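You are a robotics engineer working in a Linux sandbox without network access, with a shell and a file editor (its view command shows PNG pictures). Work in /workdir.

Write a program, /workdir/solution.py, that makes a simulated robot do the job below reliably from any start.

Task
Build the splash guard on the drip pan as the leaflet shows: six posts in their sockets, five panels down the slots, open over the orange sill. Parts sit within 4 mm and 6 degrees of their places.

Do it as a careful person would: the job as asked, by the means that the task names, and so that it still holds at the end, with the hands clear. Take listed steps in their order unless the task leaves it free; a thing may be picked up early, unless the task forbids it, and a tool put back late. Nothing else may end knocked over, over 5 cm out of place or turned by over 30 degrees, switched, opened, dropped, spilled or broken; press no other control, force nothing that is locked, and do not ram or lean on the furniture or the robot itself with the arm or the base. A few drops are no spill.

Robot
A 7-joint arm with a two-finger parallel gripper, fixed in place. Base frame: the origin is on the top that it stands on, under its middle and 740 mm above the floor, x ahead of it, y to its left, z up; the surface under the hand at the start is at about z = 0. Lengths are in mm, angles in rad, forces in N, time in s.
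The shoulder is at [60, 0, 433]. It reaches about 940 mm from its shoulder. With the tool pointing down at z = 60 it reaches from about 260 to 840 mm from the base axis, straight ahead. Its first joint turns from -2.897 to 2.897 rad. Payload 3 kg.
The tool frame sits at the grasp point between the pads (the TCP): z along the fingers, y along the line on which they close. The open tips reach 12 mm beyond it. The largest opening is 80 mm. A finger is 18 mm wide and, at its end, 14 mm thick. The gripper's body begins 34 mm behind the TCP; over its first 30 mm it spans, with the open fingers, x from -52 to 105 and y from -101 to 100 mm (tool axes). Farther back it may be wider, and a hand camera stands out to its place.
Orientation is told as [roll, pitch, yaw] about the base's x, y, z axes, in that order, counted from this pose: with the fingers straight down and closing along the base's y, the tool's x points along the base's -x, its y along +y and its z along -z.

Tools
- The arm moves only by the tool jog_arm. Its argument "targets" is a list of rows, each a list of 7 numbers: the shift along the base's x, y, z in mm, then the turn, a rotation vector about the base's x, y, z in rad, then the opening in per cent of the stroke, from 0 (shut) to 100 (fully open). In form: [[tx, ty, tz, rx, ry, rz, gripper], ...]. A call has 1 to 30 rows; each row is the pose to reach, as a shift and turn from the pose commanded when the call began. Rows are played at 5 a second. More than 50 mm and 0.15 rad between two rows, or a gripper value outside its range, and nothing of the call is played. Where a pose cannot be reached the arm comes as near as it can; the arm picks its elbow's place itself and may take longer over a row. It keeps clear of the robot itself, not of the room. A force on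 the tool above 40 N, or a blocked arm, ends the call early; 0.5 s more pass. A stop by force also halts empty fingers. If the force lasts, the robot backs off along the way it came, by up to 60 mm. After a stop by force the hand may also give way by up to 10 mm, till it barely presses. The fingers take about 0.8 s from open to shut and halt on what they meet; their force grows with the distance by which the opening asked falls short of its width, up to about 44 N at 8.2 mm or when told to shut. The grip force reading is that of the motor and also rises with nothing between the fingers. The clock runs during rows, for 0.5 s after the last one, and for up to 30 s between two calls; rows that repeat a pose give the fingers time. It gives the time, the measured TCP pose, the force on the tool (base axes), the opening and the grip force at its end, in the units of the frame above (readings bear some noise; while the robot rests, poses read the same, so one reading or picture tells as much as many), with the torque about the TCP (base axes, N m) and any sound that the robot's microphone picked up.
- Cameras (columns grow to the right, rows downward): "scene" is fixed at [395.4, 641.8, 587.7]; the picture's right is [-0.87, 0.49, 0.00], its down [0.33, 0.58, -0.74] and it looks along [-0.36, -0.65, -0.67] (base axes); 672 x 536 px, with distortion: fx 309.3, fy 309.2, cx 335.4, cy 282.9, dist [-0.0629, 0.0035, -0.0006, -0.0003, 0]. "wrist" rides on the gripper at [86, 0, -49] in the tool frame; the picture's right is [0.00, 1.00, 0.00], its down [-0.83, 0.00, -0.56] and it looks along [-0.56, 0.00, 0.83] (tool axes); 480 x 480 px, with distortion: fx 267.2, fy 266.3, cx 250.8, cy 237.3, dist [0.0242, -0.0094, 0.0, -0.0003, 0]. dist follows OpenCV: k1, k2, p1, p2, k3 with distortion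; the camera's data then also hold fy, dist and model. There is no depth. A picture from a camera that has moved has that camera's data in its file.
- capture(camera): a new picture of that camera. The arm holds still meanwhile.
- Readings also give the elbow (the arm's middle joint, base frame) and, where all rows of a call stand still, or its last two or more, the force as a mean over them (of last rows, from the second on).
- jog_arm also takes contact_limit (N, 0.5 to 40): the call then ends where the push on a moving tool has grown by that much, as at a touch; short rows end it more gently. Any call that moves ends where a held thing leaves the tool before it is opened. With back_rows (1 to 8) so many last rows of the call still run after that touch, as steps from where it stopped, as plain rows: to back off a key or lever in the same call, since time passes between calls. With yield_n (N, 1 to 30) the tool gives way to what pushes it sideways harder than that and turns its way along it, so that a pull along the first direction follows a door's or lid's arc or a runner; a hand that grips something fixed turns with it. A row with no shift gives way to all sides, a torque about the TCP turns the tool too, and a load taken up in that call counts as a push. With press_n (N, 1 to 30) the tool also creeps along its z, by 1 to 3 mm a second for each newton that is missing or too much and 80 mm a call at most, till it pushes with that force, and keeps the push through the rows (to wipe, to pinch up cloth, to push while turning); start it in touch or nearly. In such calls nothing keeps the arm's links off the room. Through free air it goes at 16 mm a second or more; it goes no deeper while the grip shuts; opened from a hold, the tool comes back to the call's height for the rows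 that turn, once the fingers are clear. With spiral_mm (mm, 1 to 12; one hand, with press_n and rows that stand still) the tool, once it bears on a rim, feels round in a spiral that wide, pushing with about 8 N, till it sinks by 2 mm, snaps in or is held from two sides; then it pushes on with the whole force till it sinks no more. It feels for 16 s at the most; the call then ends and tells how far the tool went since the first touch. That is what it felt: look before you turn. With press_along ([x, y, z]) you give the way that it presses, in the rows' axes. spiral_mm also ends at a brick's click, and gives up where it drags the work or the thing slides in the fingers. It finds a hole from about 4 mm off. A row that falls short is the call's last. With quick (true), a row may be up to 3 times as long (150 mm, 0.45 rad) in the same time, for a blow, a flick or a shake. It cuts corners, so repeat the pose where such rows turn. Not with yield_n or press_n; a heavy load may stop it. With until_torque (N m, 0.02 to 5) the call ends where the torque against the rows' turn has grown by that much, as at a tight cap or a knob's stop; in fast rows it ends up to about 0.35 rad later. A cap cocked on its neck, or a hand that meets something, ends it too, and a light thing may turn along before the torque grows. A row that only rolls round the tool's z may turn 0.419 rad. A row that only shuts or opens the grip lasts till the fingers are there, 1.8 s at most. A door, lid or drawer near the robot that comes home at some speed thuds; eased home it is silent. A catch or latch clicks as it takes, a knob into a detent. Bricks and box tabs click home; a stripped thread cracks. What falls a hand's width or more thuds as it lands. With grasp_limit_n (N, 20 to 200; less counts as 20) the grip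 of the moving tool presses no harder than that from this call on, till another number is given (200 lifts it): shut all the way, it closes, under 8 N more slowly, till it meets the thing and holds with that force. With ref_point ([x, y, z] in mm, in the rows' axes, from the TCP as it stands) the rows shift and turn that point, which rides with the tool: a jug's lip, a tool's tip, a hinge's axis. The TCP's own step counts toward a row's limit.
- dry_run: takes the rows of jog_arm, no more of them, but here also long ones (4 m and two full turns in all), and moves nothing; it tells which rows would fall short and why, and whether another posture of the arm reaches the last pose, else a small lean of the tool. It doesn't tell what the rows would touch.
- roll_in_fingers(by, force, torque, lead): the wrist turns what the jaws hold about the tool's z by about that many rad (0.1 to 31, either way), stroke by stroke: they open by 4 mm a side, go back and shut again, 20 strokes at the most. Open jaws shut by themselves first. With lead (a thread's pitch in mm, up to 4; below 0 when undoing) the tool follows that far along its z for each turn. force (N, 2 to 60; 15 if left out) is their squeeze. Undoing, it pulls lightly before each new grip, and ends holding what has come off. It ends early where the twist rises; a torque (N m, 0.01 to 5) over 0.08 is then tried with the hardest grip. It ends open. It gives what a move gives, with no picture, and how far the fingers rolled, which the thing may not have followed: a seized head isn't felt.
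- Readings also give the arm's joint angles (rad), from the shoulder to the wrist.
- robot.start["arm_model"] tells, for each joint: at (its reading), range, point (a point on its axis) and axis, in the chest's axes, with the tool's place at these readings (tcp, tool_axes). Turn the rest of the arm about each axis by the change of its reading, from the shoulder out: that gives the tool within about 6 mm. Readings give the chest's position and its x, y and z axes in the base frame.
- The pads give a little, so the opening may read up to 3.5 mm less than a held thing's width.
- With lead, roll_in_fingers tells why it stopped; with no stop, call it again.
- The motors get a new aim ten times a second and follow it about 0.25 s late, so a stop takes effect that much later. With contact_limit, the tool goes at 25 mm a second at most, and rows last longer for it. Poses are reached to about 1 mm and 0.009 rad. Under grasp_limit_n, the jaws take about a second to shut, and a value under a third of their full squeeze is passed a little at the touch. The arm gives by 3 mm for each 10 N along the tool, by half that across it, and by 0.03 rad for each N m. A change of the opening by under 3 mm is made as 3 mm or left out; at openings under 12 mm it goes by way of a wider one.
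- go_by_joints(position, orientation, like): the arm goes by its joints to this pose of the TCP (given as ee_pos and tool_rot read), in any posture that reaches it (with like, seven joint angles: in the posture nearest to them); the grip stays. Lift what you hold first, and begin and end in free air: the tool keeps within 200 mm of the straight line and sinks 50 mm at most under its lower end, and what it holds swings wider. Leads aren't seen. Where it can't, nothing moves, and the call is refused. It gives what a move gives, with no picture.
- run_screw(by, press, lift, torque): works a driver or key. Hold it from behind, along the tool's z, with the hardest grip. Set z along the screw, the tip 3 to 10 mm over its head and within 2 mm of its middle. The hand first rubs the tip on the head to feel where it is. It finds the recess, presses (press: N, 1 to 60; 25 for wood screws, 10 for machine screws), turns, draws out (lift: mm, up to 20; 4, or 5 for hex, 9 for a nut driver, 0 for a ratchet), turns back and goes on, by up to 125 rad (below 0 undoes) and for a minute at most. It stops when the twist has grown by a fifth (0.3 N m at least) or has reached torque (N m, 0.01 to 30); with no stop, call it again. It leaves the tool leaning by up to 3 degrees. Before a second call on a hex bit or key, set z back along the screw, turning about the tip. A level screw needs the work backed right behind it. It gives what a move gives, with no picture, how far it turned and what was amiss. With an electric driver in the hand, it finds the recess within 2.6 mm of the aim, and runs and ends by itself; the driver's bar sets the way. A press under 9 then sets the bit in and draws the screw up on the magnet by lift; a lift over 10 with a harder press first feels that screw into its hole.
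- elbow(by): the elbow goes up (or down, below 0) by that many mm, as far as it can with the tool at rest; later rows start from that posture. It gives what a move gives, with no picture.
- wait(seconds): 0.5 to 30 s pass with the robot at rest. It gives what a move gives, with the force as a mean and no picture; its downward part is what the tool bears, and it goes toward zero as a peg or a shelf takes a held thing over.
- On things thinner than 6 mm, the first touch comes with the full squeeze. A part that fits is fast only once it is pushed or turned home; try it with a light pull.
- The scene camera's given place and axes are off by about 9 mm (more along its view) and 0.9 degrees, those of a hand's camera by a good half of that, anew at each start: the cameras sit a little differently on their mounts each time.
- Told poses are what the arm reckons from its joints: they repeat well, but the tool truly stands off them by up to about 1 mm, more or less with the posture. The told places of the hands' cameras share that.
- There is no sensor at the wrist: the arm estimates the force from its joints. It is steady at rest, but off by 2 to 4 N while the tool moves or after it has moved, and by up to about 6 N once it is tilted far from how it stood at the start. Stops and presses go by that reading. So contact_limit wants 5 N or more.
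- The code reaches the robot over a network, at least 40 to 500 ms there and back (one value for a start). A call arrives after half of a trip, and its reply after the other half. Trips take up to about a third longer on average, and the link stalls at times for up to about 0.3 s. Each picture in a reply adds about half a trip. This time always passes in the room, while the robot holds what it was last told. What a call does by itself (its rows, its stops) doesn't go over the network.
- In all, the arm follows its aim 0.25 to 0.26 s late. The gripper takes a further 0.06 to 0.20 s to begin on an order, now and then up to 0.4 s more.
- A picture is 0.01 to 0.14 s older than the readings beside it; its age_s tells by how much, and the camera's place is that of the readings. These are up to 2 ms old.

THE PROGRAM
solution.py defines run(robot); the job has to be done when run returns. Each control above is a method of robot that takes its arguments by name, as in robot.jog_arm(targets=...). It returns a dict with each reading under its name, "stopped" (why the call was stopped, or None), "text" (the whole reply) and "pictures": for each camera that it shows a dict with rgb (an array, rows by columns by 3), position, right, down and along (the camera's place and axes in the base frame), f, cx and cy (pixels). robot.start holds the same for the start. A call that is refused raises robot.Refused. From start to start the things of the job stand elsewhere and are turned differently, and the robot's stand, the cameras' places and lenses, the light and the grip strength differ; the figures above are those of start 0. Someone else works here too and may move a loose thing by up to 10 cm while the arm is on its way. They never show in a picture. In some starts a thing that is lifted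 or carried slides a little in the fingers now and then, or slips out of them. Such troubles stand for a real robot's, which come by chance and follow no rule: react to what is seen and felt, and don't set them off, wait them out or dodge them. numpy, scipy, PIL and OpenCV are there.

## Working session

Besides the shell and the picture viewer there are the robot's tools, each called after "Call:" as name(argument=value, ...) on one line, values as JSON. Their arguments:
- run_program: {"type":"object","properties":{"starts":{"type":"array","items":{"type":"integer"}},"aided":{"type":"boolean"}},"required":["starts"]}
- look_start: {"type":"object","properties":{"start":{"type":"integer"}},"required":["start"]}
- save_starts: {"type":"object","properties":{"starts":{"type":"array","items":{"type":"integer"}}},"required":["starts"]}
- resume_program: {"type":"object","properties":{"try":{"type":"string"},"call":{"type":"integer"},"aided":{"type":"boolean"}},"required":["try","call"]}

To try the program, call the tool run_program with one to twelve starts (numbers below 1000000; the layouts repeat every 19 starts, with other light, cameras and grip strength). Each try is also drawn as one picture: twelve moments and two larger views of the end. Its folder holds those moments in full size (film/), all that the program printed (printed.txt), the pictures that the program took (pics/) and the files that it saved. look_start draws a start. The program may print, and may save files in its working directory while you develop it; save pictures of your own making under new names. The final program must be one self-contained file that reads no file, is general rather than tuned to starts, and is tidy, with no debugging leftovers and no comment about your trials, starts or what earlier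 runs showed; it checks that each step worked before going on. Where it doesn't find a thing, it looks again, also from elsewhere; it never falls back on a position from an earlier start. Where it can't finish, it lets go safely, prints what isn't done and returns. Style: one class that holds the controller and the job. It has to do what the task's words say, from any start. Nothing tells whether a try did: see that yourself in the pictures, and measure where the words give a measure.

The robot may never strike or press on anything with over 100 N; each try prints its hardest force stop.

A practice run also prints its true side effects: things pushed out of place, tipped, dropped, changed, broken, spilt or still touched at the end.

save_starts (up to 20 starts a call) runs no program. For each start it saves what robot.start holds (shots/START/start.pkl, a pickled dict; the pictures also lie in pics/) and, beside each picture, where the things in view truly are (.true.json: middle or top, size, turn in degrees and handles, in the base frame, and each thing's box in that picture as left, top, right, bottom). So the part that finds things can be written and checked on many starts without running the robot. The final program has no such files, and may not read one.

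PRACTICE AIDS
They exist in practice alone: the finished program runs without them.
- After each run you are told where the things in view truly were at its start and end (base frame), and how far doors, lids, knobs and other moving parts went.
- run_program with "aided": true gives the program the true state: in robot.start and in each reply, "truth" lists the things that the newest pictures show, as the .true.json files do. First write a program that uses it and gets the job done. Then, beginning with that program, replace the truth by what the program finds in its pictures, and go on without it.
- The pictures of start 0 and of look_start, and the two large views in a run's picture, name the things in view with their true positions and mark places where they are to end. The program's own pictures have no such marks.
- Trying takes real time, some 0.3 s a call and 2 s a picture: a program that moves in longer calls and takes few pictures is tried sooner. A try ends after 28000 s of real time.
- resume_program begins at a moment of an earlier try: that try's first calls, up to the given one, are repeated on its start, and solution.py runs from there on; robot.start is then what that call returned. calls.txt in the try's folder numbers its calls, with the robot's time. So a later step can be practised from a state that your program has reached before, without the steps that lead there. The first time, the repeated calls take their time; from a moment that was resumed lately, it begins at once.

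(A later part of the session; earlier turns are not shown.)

```bash
cd /workdir && ls && wc -l src/*.py
```

```text
dev
final_backup.py
pics
runs
shots
solution.py
src
start0
truth.txt
   218 src/10_head.py
   350 src/20_vision.py
    39 src/22_panel.py
    72 src/23_held.py
   101 src/24_fallen.py
    88 src/25_kinds.py
   409 src/30_motion.py
    76 src/40_job.py
   164 src/42_handling.py
   241 src/44_recovery.py
   107 src/48_work.py
  1865 total
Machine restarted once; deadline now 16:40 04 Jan
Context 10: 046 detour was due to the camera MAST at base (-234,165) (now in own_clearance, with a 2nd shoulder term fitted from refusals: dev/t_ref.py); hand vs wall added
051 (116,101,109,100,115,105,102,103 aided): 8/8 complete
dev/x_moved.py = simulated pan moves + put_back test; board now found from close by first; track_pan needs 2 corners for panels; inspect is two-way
```

```bash
cd /workdir && cat src/10_head.py src/30_motion.py
```

```text
"""Builds the splash guard: six posts into the pan's sockets, then five panels down their slots."""
import math
from itertools import islice, product
from types import SimpleNamespace as Record

import cv2
import numpy as np
from scipy import ndimage
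from scipy.optimize import least_squares, linprog
from scipy.spatial.transform import Rotation

# The kit (mm).
BOARD_Z = 8.0
RIM_Z = 32.0
PAN_FLOOR_Z, PAN_INSIDE, PAN_OUTSIDE = 12.0, 100.0, 134.0
SOCKET_CIRCLE = 135.0
DISC_RADIUS = 13.3
POST_RADIUS = 12.0
POST_BODY = 85.0
POST_FOOT = 17.0
NOTCH_HALF = 3.8
CORE_RADIUS = 2.1
PANEL_LENGTH, PANEL_THICK, PANEL_HEIGHT, PANEL_CHAMFER = 125.0, 3.0, 80.0, 3.05
HOLDER_TOP_Z = 111.0
RACK_TOP_Z = 88.0

# The workplace, in the frame of the kit's board: x from the holder to the rack, y to the wall.
HOLDER_AT = np.array([-305.0, -5.0, 0.0])
HOLDER_GRID = np.array([(x, y) for x in (-65.0, 0.0, 65.0) for y in (-45.0, 45.0)])
PAN_AT = np.array([0.0, -70.0, RIM_Z])
RACK_AT = np.array([300.0, -4.0, 0.0])
FIXTURES = np.array([[(-2000, 12, 648), (2000, 2000, 2000)],       # the shelf
                     [(-2000, 160, 616), (2000, 2000, 2000)],      # its brackets
                     [(-2000, 368, -200), (2000, 2000, 2000)]])    # the wall
BENCH = np.array([[(-2000, -2000, -200), (2000, 2000, 28)]])
LEAFLET_STEPS = np.array([[(-225, foot, 0), (225, 330, top)] for foot, top in ((171, 90), (217, 177), (264, 265))])
GROUND = np.array([[(-440, -160, 0), (440, 160, BOARD_Z)],         # the board
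                   [(-400, -80, 0), (-210, 70, 26)],               # the holder
                   [(247, -120, 0), (263, 112, 28)],               # the rails of the rack
                   [(337, -120, 0), (353, 112, 28)]], float)
SPARE_SPOTS = [(-305, -120), (-250, -120), (-250, 112), (-175, 40)]
GUARD_BOX = np.array([(-150, -150, -RIM_Z), (150, 150, POST_BODY)])
LEAFLET = np.array([(x, 171 + 140 * t, 265 * t) for x in np.linspace(-225, 225, 31) for t in np.linspace(0, 1, 21)])

# The hand's body in the tool frame, as boxes (lower and upper corner) and as points on their edges.
HAND_BOXES = np.array([[(-32, -102, -110), (32, 102, -34)],
                       [(-52, -35, -110), (105, 35, -34)],
                       [(-48, -48, -290), (48, 48, -110)]], float)
HAND_POINTS = np.array([low + (high - low) * np.roll((share, a, b), axis) for low, high in HAND_BOXES
                        for axis in range(3) for a in (0, 1) for b in (0, 1) for share in np.linspace(0, 1, 13)])
CAMERA_AT = np.array([86.0, 0.0, -49.0])
STROKE = 80.0
FINGER_TIP = 10.3
FINGER_END = 12.0
MAST_AT = np.array([-234.0, 165.0])     # the camera mast on the robot's stand, in the base frame

OVERSHOOT = 2.5     # a part is aimed this far below its seat
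SEATED = 2.5        # and counts as home if it stands no prouder than this
PATIENCE = 12       # steps in a row that may pass without a further part in place
PINCH_ROLL = 0.122  # the hand's roll while one finger pushes a lying panel and the other rides over it

UP = np.array([0.0, 0.0, 1.0])
DOWNWARD = np.diag([-1.0, 1.0, -1.0])


# ---------------------------------------------------------------- poses

def turn(vector):
    return Rotation.from_rotvec(vector).as_matrix()


def turn_vector(matrix):
    return Rotation.from_matrix(matrix).as_rotvec()


def turn_between(a, b):
    """Rotation vectors that turn the directions a onto the directions b."""
    normal = np.cross(a, b)
    sine = np.linalg.norm(normal, axis=-1, keepdims=True)
    return normal / (sine + 1e-9) * np.arctan2(sine, (a * b).sum(-1, keepdims=True))


def pose(position=(0, 0, 0), rotation=None):
    frame = np.eye(4)
    frame[:3, 3] = position
    if rotation is not None:
        frame[:3, :3] = rotation
    return frame


def upright(position, yaw):
    return pose(position, turn(UP * yaw))


def yaw_of(frame):
    return math.atan2(frame[1, 0], frame[0, 0])


def heading(angle):
    angle = np.asarray(angle, float)
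    return np.stack([np.cos(angle), np.sin(angle), np.zeros_like(angle)], -1)


def apply(frame, points):
    return np.asarray(points, float) @ frame[:3, :3].T + frame[:3, 3]


def inverse(frame):
    return pose(-frame[:3, :3].T @ frame[:3, 3], frame[:3, :3].T)


def shifted(frame, shift):
    return pose(frame[:3, 3] + shift, frame[:3, :3])


def nudged(frame, change):
    """The frame after a shift and a turn in its own axes."""
    return frame @ pose(change[:3], turn(change[3:6]))


def between(a, b, share):
    """The frame that share of the way from a to b."""
    spin = turn_vector(b[:3, :3] @ a[:3, :3].T)
    return pose(a[:3, 3] + share * (b[:3, 3] - a[:3, 3]), turn(share * spin) @ a[:3, :3])


def gap(a, b):
    """Distance and angle between two frames."""
    return np.linalg.norm(a[:3, 3] - b[:3, 3]), np.linalg.norm(turn_vector(a[:3, :3] @ b[:3, :3].T))


def hand_pose(position, yaw, tilt=0.0):
    """The tool with its camera looking towards yaw; a positive tilt raises the camera."""
    return pose(position, turn(UP * yaw) @ turn([0, tilt, 0]) @ DOWNWARD)


def finger_box(opening):
    return np.array([(-9, -opening / 2 - 14, -34), (9, opening / 2 + 14, FINGER_END)])


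def finger_ends(opening, margin=0.0):
    return np.array([(x, side * (opening / 2 + y), FINGER_END) for side in (-1, 1)
                     for x in (-9 - margin, 0, 9 + margin) for y in (-margin, 7, 14 + margin)])


def box_distance(points, boxes):
    """Distance from each point to the nearest of the boxes; negative inside."""
    outside = np.maximum(boxes[:, 0] - points[..., None, :], points[..., None, :] - boxes[:, 1])
    return (np.linalg.norm(np.maximum(outside, 0), axis=-1) + np.minimum(outside.max(-1), 0)).min(-1)


# ---------------------------------------------------------------- kinematics

def arm_chain(start):
    model = start["arm_model"]
    chest = pose(start["chest position"], np.array(start["chest axes"], float).T)
    axes = np.array(model["axis"]) @ chest[:3, :3].T
    low, high = np.array(model["range"]).T
    tool = pose(model["tcp"], Rotation.from_matrix(np.array(model["tool_axes"]).T).as_matrix())
    return Record(at=np.array(model["at"]), low=low, high=high, points=apply(chest, model["point"]),
                  axes=axes / np.linalg.norm(axes, axis=1, keepdims=True), tool=chest @ tool)


def forward(chain, joints):
    """Tool frames, joint places and joint axes for rows of joint angles."""
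    count = len(joints)
    rotation, shift = np.tile(np.eye(3), (count, 1, 1)), np.zeros((count, 3))
    places, axes = np.empty((count, 7, 3)), np.empty((count, 7, 3))
    for j in range(7):
        places[:, j] = rotation @ chain.points[j] + shift
        axes[:, j] = rotation @ chain.axes[j]
        rotation = rotation @ turn(np.outer(joints[:, j] - chain.at[j], chain.axes[j]))
        shift = places[:, j] - rotation @ chain.points[j]
    tools = np.tile(np.eye(4), (count, 1, 1))
    tools[:, :3, :3] = rotation @ chain.tool[:3, :3]
    tools[:, :3, 3] = rotation @ chain.tool[:3, 3] + shift
    return tools, places, axes


def solve_joints(chain, targets, joints, rounds):
    """Joint angles that reach the targets by least joint motion, and what they miss them by (mm)."""
    lever = 300.0
    for _ in range(rounds):
        tools, places, axes = forward(chain, joints)
        error = np.c_[(targets[..., :3, 3] - tools[:, :3, 3]) / lever,
                      turn_vector(targets[..., :3, :3] @ tools[:, :3, :3].transpose(0, 2, 1))]
        jacobian = np.concatenate([np.cross(axes, tools[:, None, :3, 3] - places) / lever, axes], 2)
        normal = jacobian.transpose(0, 2, 1) @ jacobian + 1e-3 * np.eye(6)
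        step = (jacobian @ np.linalg.solve(normal, error[..., None]))[..., 0]
        step *= np.minimum(1, 0.4 / (np.abs(step).max(1, keepdims=True) + 1e-9))
        joints = np.clip(joints + step, chain.low, chain.high)
    return joints, np.linalg.norm(error, axis=1) * lever


def seed_joints(chain, target):
    """A spread of postures from which to search for the target: elbow up or aside, wrist inside or outside."""
    offset = target[:3, 3] - chain.points[0]
    bearing = math.atan2(offset[1], offset[0])
    seeds = np.array([(bearing + swing, lean, -swing, bend, twist, nod, 0.0) for swing in np.linspace(-1.5, 1.5, 9)
                      for lean, bend, twist, nod in ((0.4, 2.2, 0.0, 0.9), (0.8, 2.2, 0.9 * swing, 0.9),
                                                     (0.2, 2.7, 2.4, -0.2), (0.2, 2.7, -2.4, -0.2))])
    wanted = target[:3, 0] @ forward(chain, seeds)[0][:, :3, :3]
    middle = (chain.low[6] + chain.high[6]) / 2
    seeds[:, 6] = (np.arctan2(wanted[:, 1], wanted[:, 0]) - middle + np.pi) % (2 * np.pi) + middle - np.pi
    scatter = np.random.default_rng(0).normal(0, (0.5, 0.4, 0.5, 0.3, 1.2, 0.4, 0.8), (3, *seeds.shape))
    return np.clip(np.vstack([seeds, *(seeds + scatter)]), chain.low, chain.high)


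def arm_spheres(places, axes):
    """Centres and radii of spheres that cover the elbow, the forearm and the wrist."""
    elbow, wrist, flange = places[:, 3], places[:, 4], places[:, 6]
    along = axes[:, 4]
    top = wrist + along * ((elbow - wrist) * along).sum(1, keepdims=True)
    centres = [elbow + 60 * axes[:, 3], elbow - 60 * axes[:, 3], places[:, 2], top, top + 60 * along,
               top + 130 * along, top + 200 * along, top + 280 * along, wrist, flange - 130 * axes[:, 6]]
    return np.stack(centres, 1), np.array([62, 62, 65, 62, 64, 64, 80, 105, 115, 60.0])


# ---------------------------------------------------------------- the controller and the job

class Setback(Exception):
    """A step did not work; the job may look again and retry it."""


class OutOfReach(Setback):
    """The arm has no way to where a step needs it."""


class GuardBuilder:
    """Drives the arm and builds the guard."""

    CLEAR_Z = 128.0     # nothing on the board stands higher

    def __init__(self, robot):
        self.robot = robot
        self.chain = arm_chain(robot.start)
        self.note(robot.start)
        self.aim = self.tool
        self.opening = min(self.width, STROKE)
        self.mount = inverse(self.tool) @ camera_frame(robot.start["pictures"]["wrist"])
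        self.mount_error = np.zeros(6)
        self.board = self.board_doubt = None
        self.pan = None
        self.calibrated = False
        self.posts, self.panels = post_kind(), panel_kind()
        self.pinched = pinched_kind(self.panels)
        self.held = None
        self.lost_at = None
        self.misses = []
        self.random = np.random.default_rng(0)

    # ------------------------------------------------------------ moving

    def note(self, reply):
        self.tool = pose(reply["ee_pos"], Rotation.from_euler("xyz", reply["tool_rot"]).as_matrix() @ DOWNWARD)
        self.joints = np.array(reply["joint angles"], float)
        self.force = np.array(reply["wrist_force"], float)
        self.width = reply["gripper_width"]
        self.stopped = reply["stopped"]

    def rows_to(self, targets, step):
        """Poses that lead from the present aim through the targets in straight lines."""
        poses, start = [], self.aim
        for target in targets:
            distance, angle = gap(start, target)
            count = max(1, math.ceil(max(distance / step, angle / 0.12)))
            poses += [between(start, target, share) for share in np.arange(1, count + 1) / count]
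            start = target
        return poses

    def as_rows(self, poses):
        return [np.r_[frame[:3, 3] - self.aim[:3, 3], turn_vector(frame[:3, :3] @ self.aim[:3, :3].T),
                      100 * self.opening / STROKE].tolist() for frame in poses]

    def shelf_room(self, joints):
        centres, radii = arm_spheres(*forward(self.chain, joints)[1:])
        return (box_distance(apply(inverse(self.board), centres), FIXTURES) - radii).min(1)

    def mind_elbow(self, poses):
        """Swings the elbow aside first if the way through these poses would bring it too near to the shelf."""
        swivels = np.linspace(-0.5, 0.5, 11)
        postures = [self.joints + np.outer(swivels, (1, 0, -1, 0, 0, 0, 0))]
        for frame in [self.tool] + poses[::-2][::-1]:
            postures.append(solve_joints(self.chain, frame[None], postures[-1], 3)[0])
        rooms = np.array([self.shelf_room(joints) for joints in postures[1:]])
        heights = forward(self.chain, postures[1])[1][:, 3, 2]
        now, best = len(swivels) // 2, (np.minimum(rooms.min(0), 22) - 10 * np.abs(swivels)).argmax()
        if rooms[:, now].min() > 8:
            return
        if rooms[:, best].min() < min(rooms[0, now] - 1, 0):
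            raise Setback("the elbow would touch the shelf")
        if best != now and abs(np.sign(np.diff(heights)).sum()) == len(swivels) - 1:
            self.note(self.robot.elbow(by=float(heights[best] - heights[now])))
        elif best != now:
            self.swing(self.aim, postures[1][best])

    def jog(self, *targets, step=35.0, **options):
        """Straight moves; tells whether they ran to their end."""
        poses = self.rows_to(targets, step)
        for first in range(0, len(poses), 30):
            batch = poses[first:first + 30]
            if self.board is not None:
                self.mind_elbow(batch)
            self.note(self.robot.jog_arm(targets=self.as_rows(batch), **options))
            distance, angle = gap(self.tool, batch[-1])
            if self.stopped or distance > (7 if options else 4) or angle > 0.04:
                self.aim = self.tool
                return False
            self.aim = batch[-1]
        return True

    def glide(self, *targets, **options):
        """Straight moves through free air."""
        if not self.jog(*targets, targets[-1], targets[-1], **options):
            raise Setback(self.stopped or "the hand falls short of its aim")

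    def bear_down(self, *targets, **options):
        """Moves while pressing on what lies below; the arm's aim ends as much deeper as it gives."""
        self.jog(self.aim, self.aim, *targets, step=4, press_n=9, press_along=[0, 0, -1], **options)
        self.aim = shifted(self.tool, -2.5 * UP)

    def can_jog(self, *targets):
        return not self.robot.dry_run(targets=self.as_rows(targets)).get("would fall short")

    def set_opening(self, opening):
        self.opening = opening
        self.note(self.robot.jog_arm(targets=self.as_rows([self.aim] * 2)))

    def arm_clearance(self, places, axes):
        """Distance of the arm from the workplace; till the board is found, the wall may stand in any direction."""
        centres, radii = arm_spheres(places, axes)
        if self.board is None:
            reach = np.linalg.norm((centres - self.chain.points[0])[..., :2], axis=-1)
            local = np.stack([0 * reach, reach - 270, centres[..., 2]], -1)
            return (np.minimum(box_distance(local, FIXTURES), centres[..., 2] - self.CLEAR_Z) - radii).min(1)
        local = apply(inverse(self.board), centres) + (0, self.board_doubt, 0)
        guard = apply(inverse(self.board), self.pan[:3, 3]) + GUARD_BOX
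< truncated lines 338-372 >
...          here = (np.maximum(60 - room, 0) / 20) ** 2 + (np.maximum(0.3 - margin, 0) / 0.12) ** 2
            here += (np.maximum(1.0 - joints[:, 3], 0) / 0.2) ** 2
            here += (np.maximum(620 - places[:, 3, 2], 0) / 150) ** 2 + np.abs(joints[:, 4]) / 2
            here += (np.maximum(22 - own_room, 0) / 10) ** 2
            if k:
                here += (np.abs(joints - previous).max(1) / 0.35) ** 2
            bad = (miss > 1.5) | (room < 15) | (margin < 0.03) | (own_room < 0)
            cost = np.maximum(cost, np.where(bad, np.inf, here))
        cost = cost + 0.35 * np.abs(joints - self.joints).max(1) + 0.1 * np.abs(joints - self.joints).sum(1)
        return cost.reshape(seeds.shape[:2]), joints.reshape(seeds.shape)

    def swing_faults(self, starts, ends):
        """For moves by the joints: by how many mm each comes too near to something (0 if it is clear)."""
        shares = np.linspace(0, 1, 15)[:, None, None]
        tools, places, axes = forward(self.chain, (starts + shares * (ends - starts)).reshape(-1, 7))
        hull = np.vstack([[(x, y, z) for x in (-32, 32) for y in (-102, 102) for z in (-34, -110)],
                          [(105, 0, -34), (0, 54, 12), (0, -54, 12)]]
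                         + ([apply(self.held.frame, self.held.kind.corners)] if self.held else []))
        points = np.einsum("nij,kj->nki", tools[:, :3, :3], hull) + tools[:, None, :3, 3]
        rooms = [self.arm_clearance(places, axes) - 15, self.own_clearance(tools, places, axes),
                 points[..., 2].min(1) - self.CLEAR_Z]
        if self.board is not None:
            local = apply(inverse(self.board), points)
            beside = np.maximum(np.abs(local[..., 0]) - LEAFLET[-1, 0], local[..., 2] - LEAFLET[-1, 2])
            ahead = 0.88 * (np.interp(local[..., 2], LEAFLET[[0, -1], 2], LEAFLET[[0, -1], 1]) - local[..., 1])
            rooms += [np.maximum(beside, ahead).min(1) - 15, box_distance(local, FIXTURES).min(1) - 25]
        rooms = np.stack(rooms).reshape(len(rooms), len(shares), -1)
        places = tools[:, :3, 3].reshape(len(shares), -1, 3)
        sag = np.minimum(places[0, :, 2], places[-1, :, 2]) - places[..., 2].min(0) - 35
        stray = np.linalg.norm(places - places[0] - shares * (places[-1] - places[0]), axis=2).max(0) - 160
        allowed = np.minimum(np.minimum(rooms[:, 0], rooms[:, -1]), 0)
        faults = np.maximum.reduce([(allowed - rooms.min(1)).max(0) - 2, sag, stray, np.zeros_like(sag)])
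        return faults, rooms[:, -1].min(0)

    def halfway_postures(self, start, end, count):
        """Postures scattered between two others, most with the hand on a raised arc round the column."""
        shares, wildness = self.random.uniform(0.25, 0.75, (count, 1)), np.linspace(0.05, 1, count)[:, None]
        seeds = start + shares * (end - start) + wildness * self.random.normal(0, (0.6, 0.4, 0.6, 0.4, 0.6, 0.4, 0.3), (count, 7))
        first, last = forward(self.chain, np.array([start, end]))[0]
        column = self.chain.points[0] * (1, 1, 0)
        polar = [(math.atan2(y, x), math.hypot(x, y), z) for x, y, z in (first[:3, 3] - column, last[:3, 3] - column)]
        scatter = wildness * self.random.uniform((-0.3, -130, -20), (0.3, 130, 160), (count, 3))
        bearing, radius, height = ((1 - shares) * polar[0] + shares * polar[1] + scatter).T
        targets = forward(self.chain, seeds)[0]
        pointing = (1 - shares) * first[:3, 2] + shares * last[:3, 2]
        targets[:, :3, :3] = turn(turn_between(targets[:, :3, 2], pointing)) @ targets[:, :3, :3]
        targets[:, :3, 3] = column + radius[:, None] * heading(bearing) + height[:, None] * UP
        postures = solve_joints(self.chain, targets, seeds, 6)[0]
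        postures[::4] = seeds[::4]
        return np.clip(postures, self.chain.low + (0.15, 0.4, 0.15, 0.5, 0.15, 0.1, 0.1),
                       self.chain.high - (0.15, 0.4, 0.15, 0.1, 0.15, 1.3, 0.1))

    def route(self, start, end, depth=3):
        """Postures that lead clear of everything from one posture to another, or None."""
        if self.swing_faults(start[None], end[None])[0][0] == 0:
            return [end]
        if depth == 0:
            return None
        vias = self.halfway_postures(start, end, 300)
        lean = 1 + forward(self.chain, vias)[0][:, 2, 2]
        first, room = self.swing_faults(np.broadcast_to(start, vias.shape), vias)
        second, _ = self.swing_faults(vias, np.broadcast_to(end, vias.shape))
        length = np.linalg.norm(vias - start, axis=1) + np.linalg.norm(vias - end, axis=1) + 3 * lean
        risk = (first + second) / 10 + 3 * (first + second > 0) + np.maximum(40 - room, 0) / 40
        cost = np.where(room > 8, length + risk, np.inf)
        for k in np.argsort(cost)[:2]:
            outward = np.isfinite(cost[k]) and self.route(start, vias[k], depth - 1)
            onward = outward and self.route(vias[k], end, depth - 1)
            if onward:
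                return outward + onward
        return None

    def tool_at(self, joints):
        return forward(self.chain, joints[None])[0][0]

    def back_off(self):
        """Ends a move that was stopped: goes a little way back towards where it began."""
        reason, origin, self.aim = self.stopped, self.aim, self.tool
        self.jog(between(self.tool, origin, min(1, 60 / (gap(self.tool, origin)[0] + 1))))
        raise Setback(reason)

    def swing(self, target, joints, splits=3):
        """One move by the joints, made in halves if it is long or refused; tells whether it got to that posture."""
        if np.abs(joints - self.joints)[:6].max() < 1.3:
            angles = Rotation.from_matrix(target[:3, :3] @ DOWNWARD).as_euler("xyz")
            try:
                self.note(self.robot.go_by_joints(position=target[:3, 3].tolist(), orientation=angles.tolist(),
                                                  like=joints.tolist()))
            except self.robot.Refused:
                splits -= 1
            else:
                if self.stopped:
                    self.back_off()
                self.aim = target
                return np.abs(joints - self.joints).max() < 0.35
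        halfway = (self.joints + joints) / 2
        return splits > 0 and self.swing(self.tool_at(halfway), halfway, splits) and self.swing(target, joints, splits)

    def travel(self, target, joints):
        """Goes through free air to the target, in the posture given; tells whether it got there."""
        for _ in range(3):
            postures = self.route(self.joints, joints)
            if postures and all(self.swing(self.tool_at(via), via) for via in postures[:-1]):
                return self.swing(target, joints)
        return False

    def path_costs(self, paths, extra):
        """What each path costs in its best posture, with its extra cost."""
        return self.rate_paths(paths, extra)[0].min(1)

    def travel_to_best(self, paths, extra=0.0):
        """Goes to the free end of the cheapest path and tells which one that is."""
        costs, joints = self.rate_paths(paths, extra)
        for _ in range(10):
            k, seed = np.unravel_index(costs.argmin(), costs.shape)
            if not np.isfinite(costs[k, seed]):
                break
            if self.travel(paths[k][-1], joints[k, seed]) and (len(paths[k]) == 1 or self.can_jog(*paths[k][-2::-1])):
                return k
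            costs[k] += np.where(np.abs(joints[k] - joints[k, seed]).max(1) < 0.6, np.inf, 2.0)
        raise OutOfReach("no posture of the arm gets there")

    def seat(self, kind, number):
        return self.pan @ kind.seats[number]

    def empty_seats(self, kind):
        return [number for number in range(len(kind.seats)) if number not in kind.placed]

    def standing_parts(self, kind):
        return (kind.stock or []) + [self.seat(kind, number) for number in kind.placed]

    def obstacles(self, without=None):
        """Points on everything tall that the hand has to keep clear of, but for the part that stands at without."""
        parts = [apply(frame, kind.points) for kind in (self.posts, self.panels) for frame in self.standing_parts(kind)
                 if without is None or np.linalg.norm((frame - without)[:2, 3]) > 10]
        return np.vstack([apply(self.board, LEAFLET), apply(self.pan, SILL)] + parts)

    def ground_under(self, points):
        """The height of the bench, the board or the pan under each point."""
        local = apply(inverse(self.board), points)[..., None, :2]
        over = ((local > GROUND[:, 0, :2]) & (local < GROUND[:, 1, :2])).all(-1)
        apothem = (apply(inverse(self.pan), points) @ heading((np.arange(6) + 0.5) * np.pi / 3).T).max(-1)
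        pan = np.select([apothem < PAN_INSIDE, apothem < PAN_OUTSIDE], [PAN_FLOOR_Z, RIM_Z], 0.0)
        return np.maximum((over * GROUND[:, 1, 2]).max(-1), pan)

    def ground_room(self, frame, points):
        """How far these points of the frame keep above the ground."""
        points = apply(frame, points)
        return (points[:, 2] - self.ground_under(points)).min()

    def crowding(self, tools, without=None, opening=28.0):
        """A cost for how near the hand comes to things in each of these poses."""
        points, boxes = self.obstacles(without), np.vstack([HAND_BOXES, [finger_box(opening)]])
        room = np.array([min(box_distance(apply(inverse(tool), points), boxes).min(), self.ground_room(tool, HAND_POINTS),
                             box_distance(apply(inverse(self.board) @ tool, HAND_POINTS), FIXTURES[-1:]).min() - 25)
                         for tool in tools])
        return np.where(room < 3, np.inf, (np.maximum(18 - room, 0) / 8) ** 2)

    def rise(self, kind, part, tool):
        """How far the hand has to lift the part to be above everything on the board."""
        return self.CLEAR_Z + 8 - np.vstack([apply(tool, HAND_POINTS), apply(part, kind.corners)])[:, 2].min()

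    def lift_path(self, kind, part, grasp):
        """Poses from a grip that draw the part out and lift it into free air, away from the robot's column if that is near."""
        tool = part @ grasp
        free = shifted(tool, 30 * (part[:3, 2] if part[2, 2] > 0.6 else UP))
        offset = (tool[:3, 3] - self.chain.points[0]) * (1, 1, 0)
        away = offset * max(300 / np.linalg.norm(offset) - 1, 0)
        rise = self.rise(kind, part, tool) - (free[2, 3] - tool[2, 3])
        return [tool, free] + [shifted(free, share * (away + UP * rise)) for share in (0.4, 0.7, 1.0)]

    def seat_path(self, kind, seat, held):
        """Poses from the seat up: to just over its mouth, to where the camera sees it, into free air; and a cost.

        Where the hand has no room at the seat itself, the path begins as much higher as the part may drop.
        """
        tool = seat @ inverse(held)
        costs = self.crowding([shifted(tool, UP * drop) for drop in kind.drops], seat) + np.sqrt(kind.drops)
        outward = seat[:3, 1] * np.sign(seat[:3, 1] @ (seat[:3, 3] - self.chain.points[0]))
        aside = kind.step_aside * outward - kind.step_back * tool[:3, 2] * (1, 1, 0)
        return [shifted(tool, UP * kind.drops[costs.argmin()]), shifted(tool, UP * (kind.entry + 7)),
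                shifted(tool, aside + UP * kind.hover),
                shifted(tool, aside + UP * max(118, self.rise(kind, seat, tool)))], costs.min()

    # ------------------------------------------------------------ looking

    def look(self):
        view = make_view(self.robot.capture(camera="wrist")["pictures"]["wrist"], self.mount, self.mount_error)
        self.tool = view.tool
        return view

    def look_at_scene(self):
        return make_view(self.robot.capture(camera="scene")["pictures"]["scene"])

    def look_from(self, eye, yaws, tilt=0.0):
        """A picture with the hand camera at eye(yaw), for whichever of the yaws suits the arm best."""
        tools = [hand_pose((0, 0, 0), yaw, tilt) for yaw in yaws]
        tools = [shifted(tool, eye(yaw) - tool[:3, :3] @ CAMERA_AT) for tool, yaw in zip(tools, yaws)]
        self.travel_to_best([[tool] for tool in tools], 0.0 if self.board is None else self.crowding(tools))
        return self.look()

    def views_of(self, point, height, lead, yaws=np.arange(12) * np.pi / 6):
        """Up to three pictures of the point from that much higher and that much short of it, from different sides."""
        for _ in range(3):
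            try:
                view = self.look_from(lambda yaw: point + height * UP - lead * heading(yaw), yaws)
            except OutOfReach:
                return
            yield view
            yaws = yaws[heading(yaws) @ view.tool[:3, 0] > -0.6]
            if not len(yaws):
                return

    def overviews(self):
        """Pairs of pictures in which to look for the kit: as the arm stands, then with the hand looking round."""
        yield [self.look(), self.look_at_scene()]
        for bearing in (-0.4, 0.4, -1.1):
            yield [self.look_from(lambda yaw: self.chain.points[0] * (1, 1, 0) + 230 * heading(yaw) + 320 * UP, [bearing]),
                   self.look_at_scene()]

    def find_board(self):
        """Finds the board by the posts in its holder, first roughly and then from close by."""
        self.board, self.board_doubt = None, 40.0
        for views in self.overviews():
            holder, share = search_holder(views, (450, -50), 550)
            if share > 0.55:
                is_reversed = holder[:3, 3] @ holder[:3, 1] < 0
                self.board = holder @ upright((0, 0, 0), np.pi * is_reversed) @ pose(-HOLDER_AT)
                for _ in range(3):
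                    self.pan = self.board @ pose(PAN_AT)
                    if not self.board_doubt:
                        return
                    self.survey_holder()
                self.board = None
        raise Setback("the kit is not to be seen")

    def calibrate(self):
        """Finds how the hand camera sits on its mount, by rolling the wrist over the pan."""
        middle = self.pan[:3, 3] * (1, 1, 0)
        bearing = math.atan2(*(middle - self.chain.points[0])[1::-1])
        if self.width < STROKE - 1:
            self.set_opening(STROKE)
        self.travel_to_best([[hand_pose(middle + 250 * UP, bearing + turned)] for turned in (-0.8, -0.4, 0.0)])
        views = [self.look()]
        for roll in np.linspace(self.joints[6], max(self.joints[6] - 3.6, self.chain.low[6] + 0.1), 4)[1:]:
            joints = np.r_[self.joints[:6], roll]
            self.travel(self.tool_at(joints), joints)
            views.append(self.look())
        pans = [pan for pan in (search_pan(view, middle, 320, 8, least=3) for view in views) if pan is not None]
        fitted = fit_mount(views, pans[-1] if pans else self.pan)
        if fitted is None:
            raise Setback("the views of the pan do not agree")
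        self.mount_error, pan = fitted
        self.pan = upright(np.r_[pan[:2, 3], RIM_Z], yaw_of(pan))
        self.calibrated = True
```

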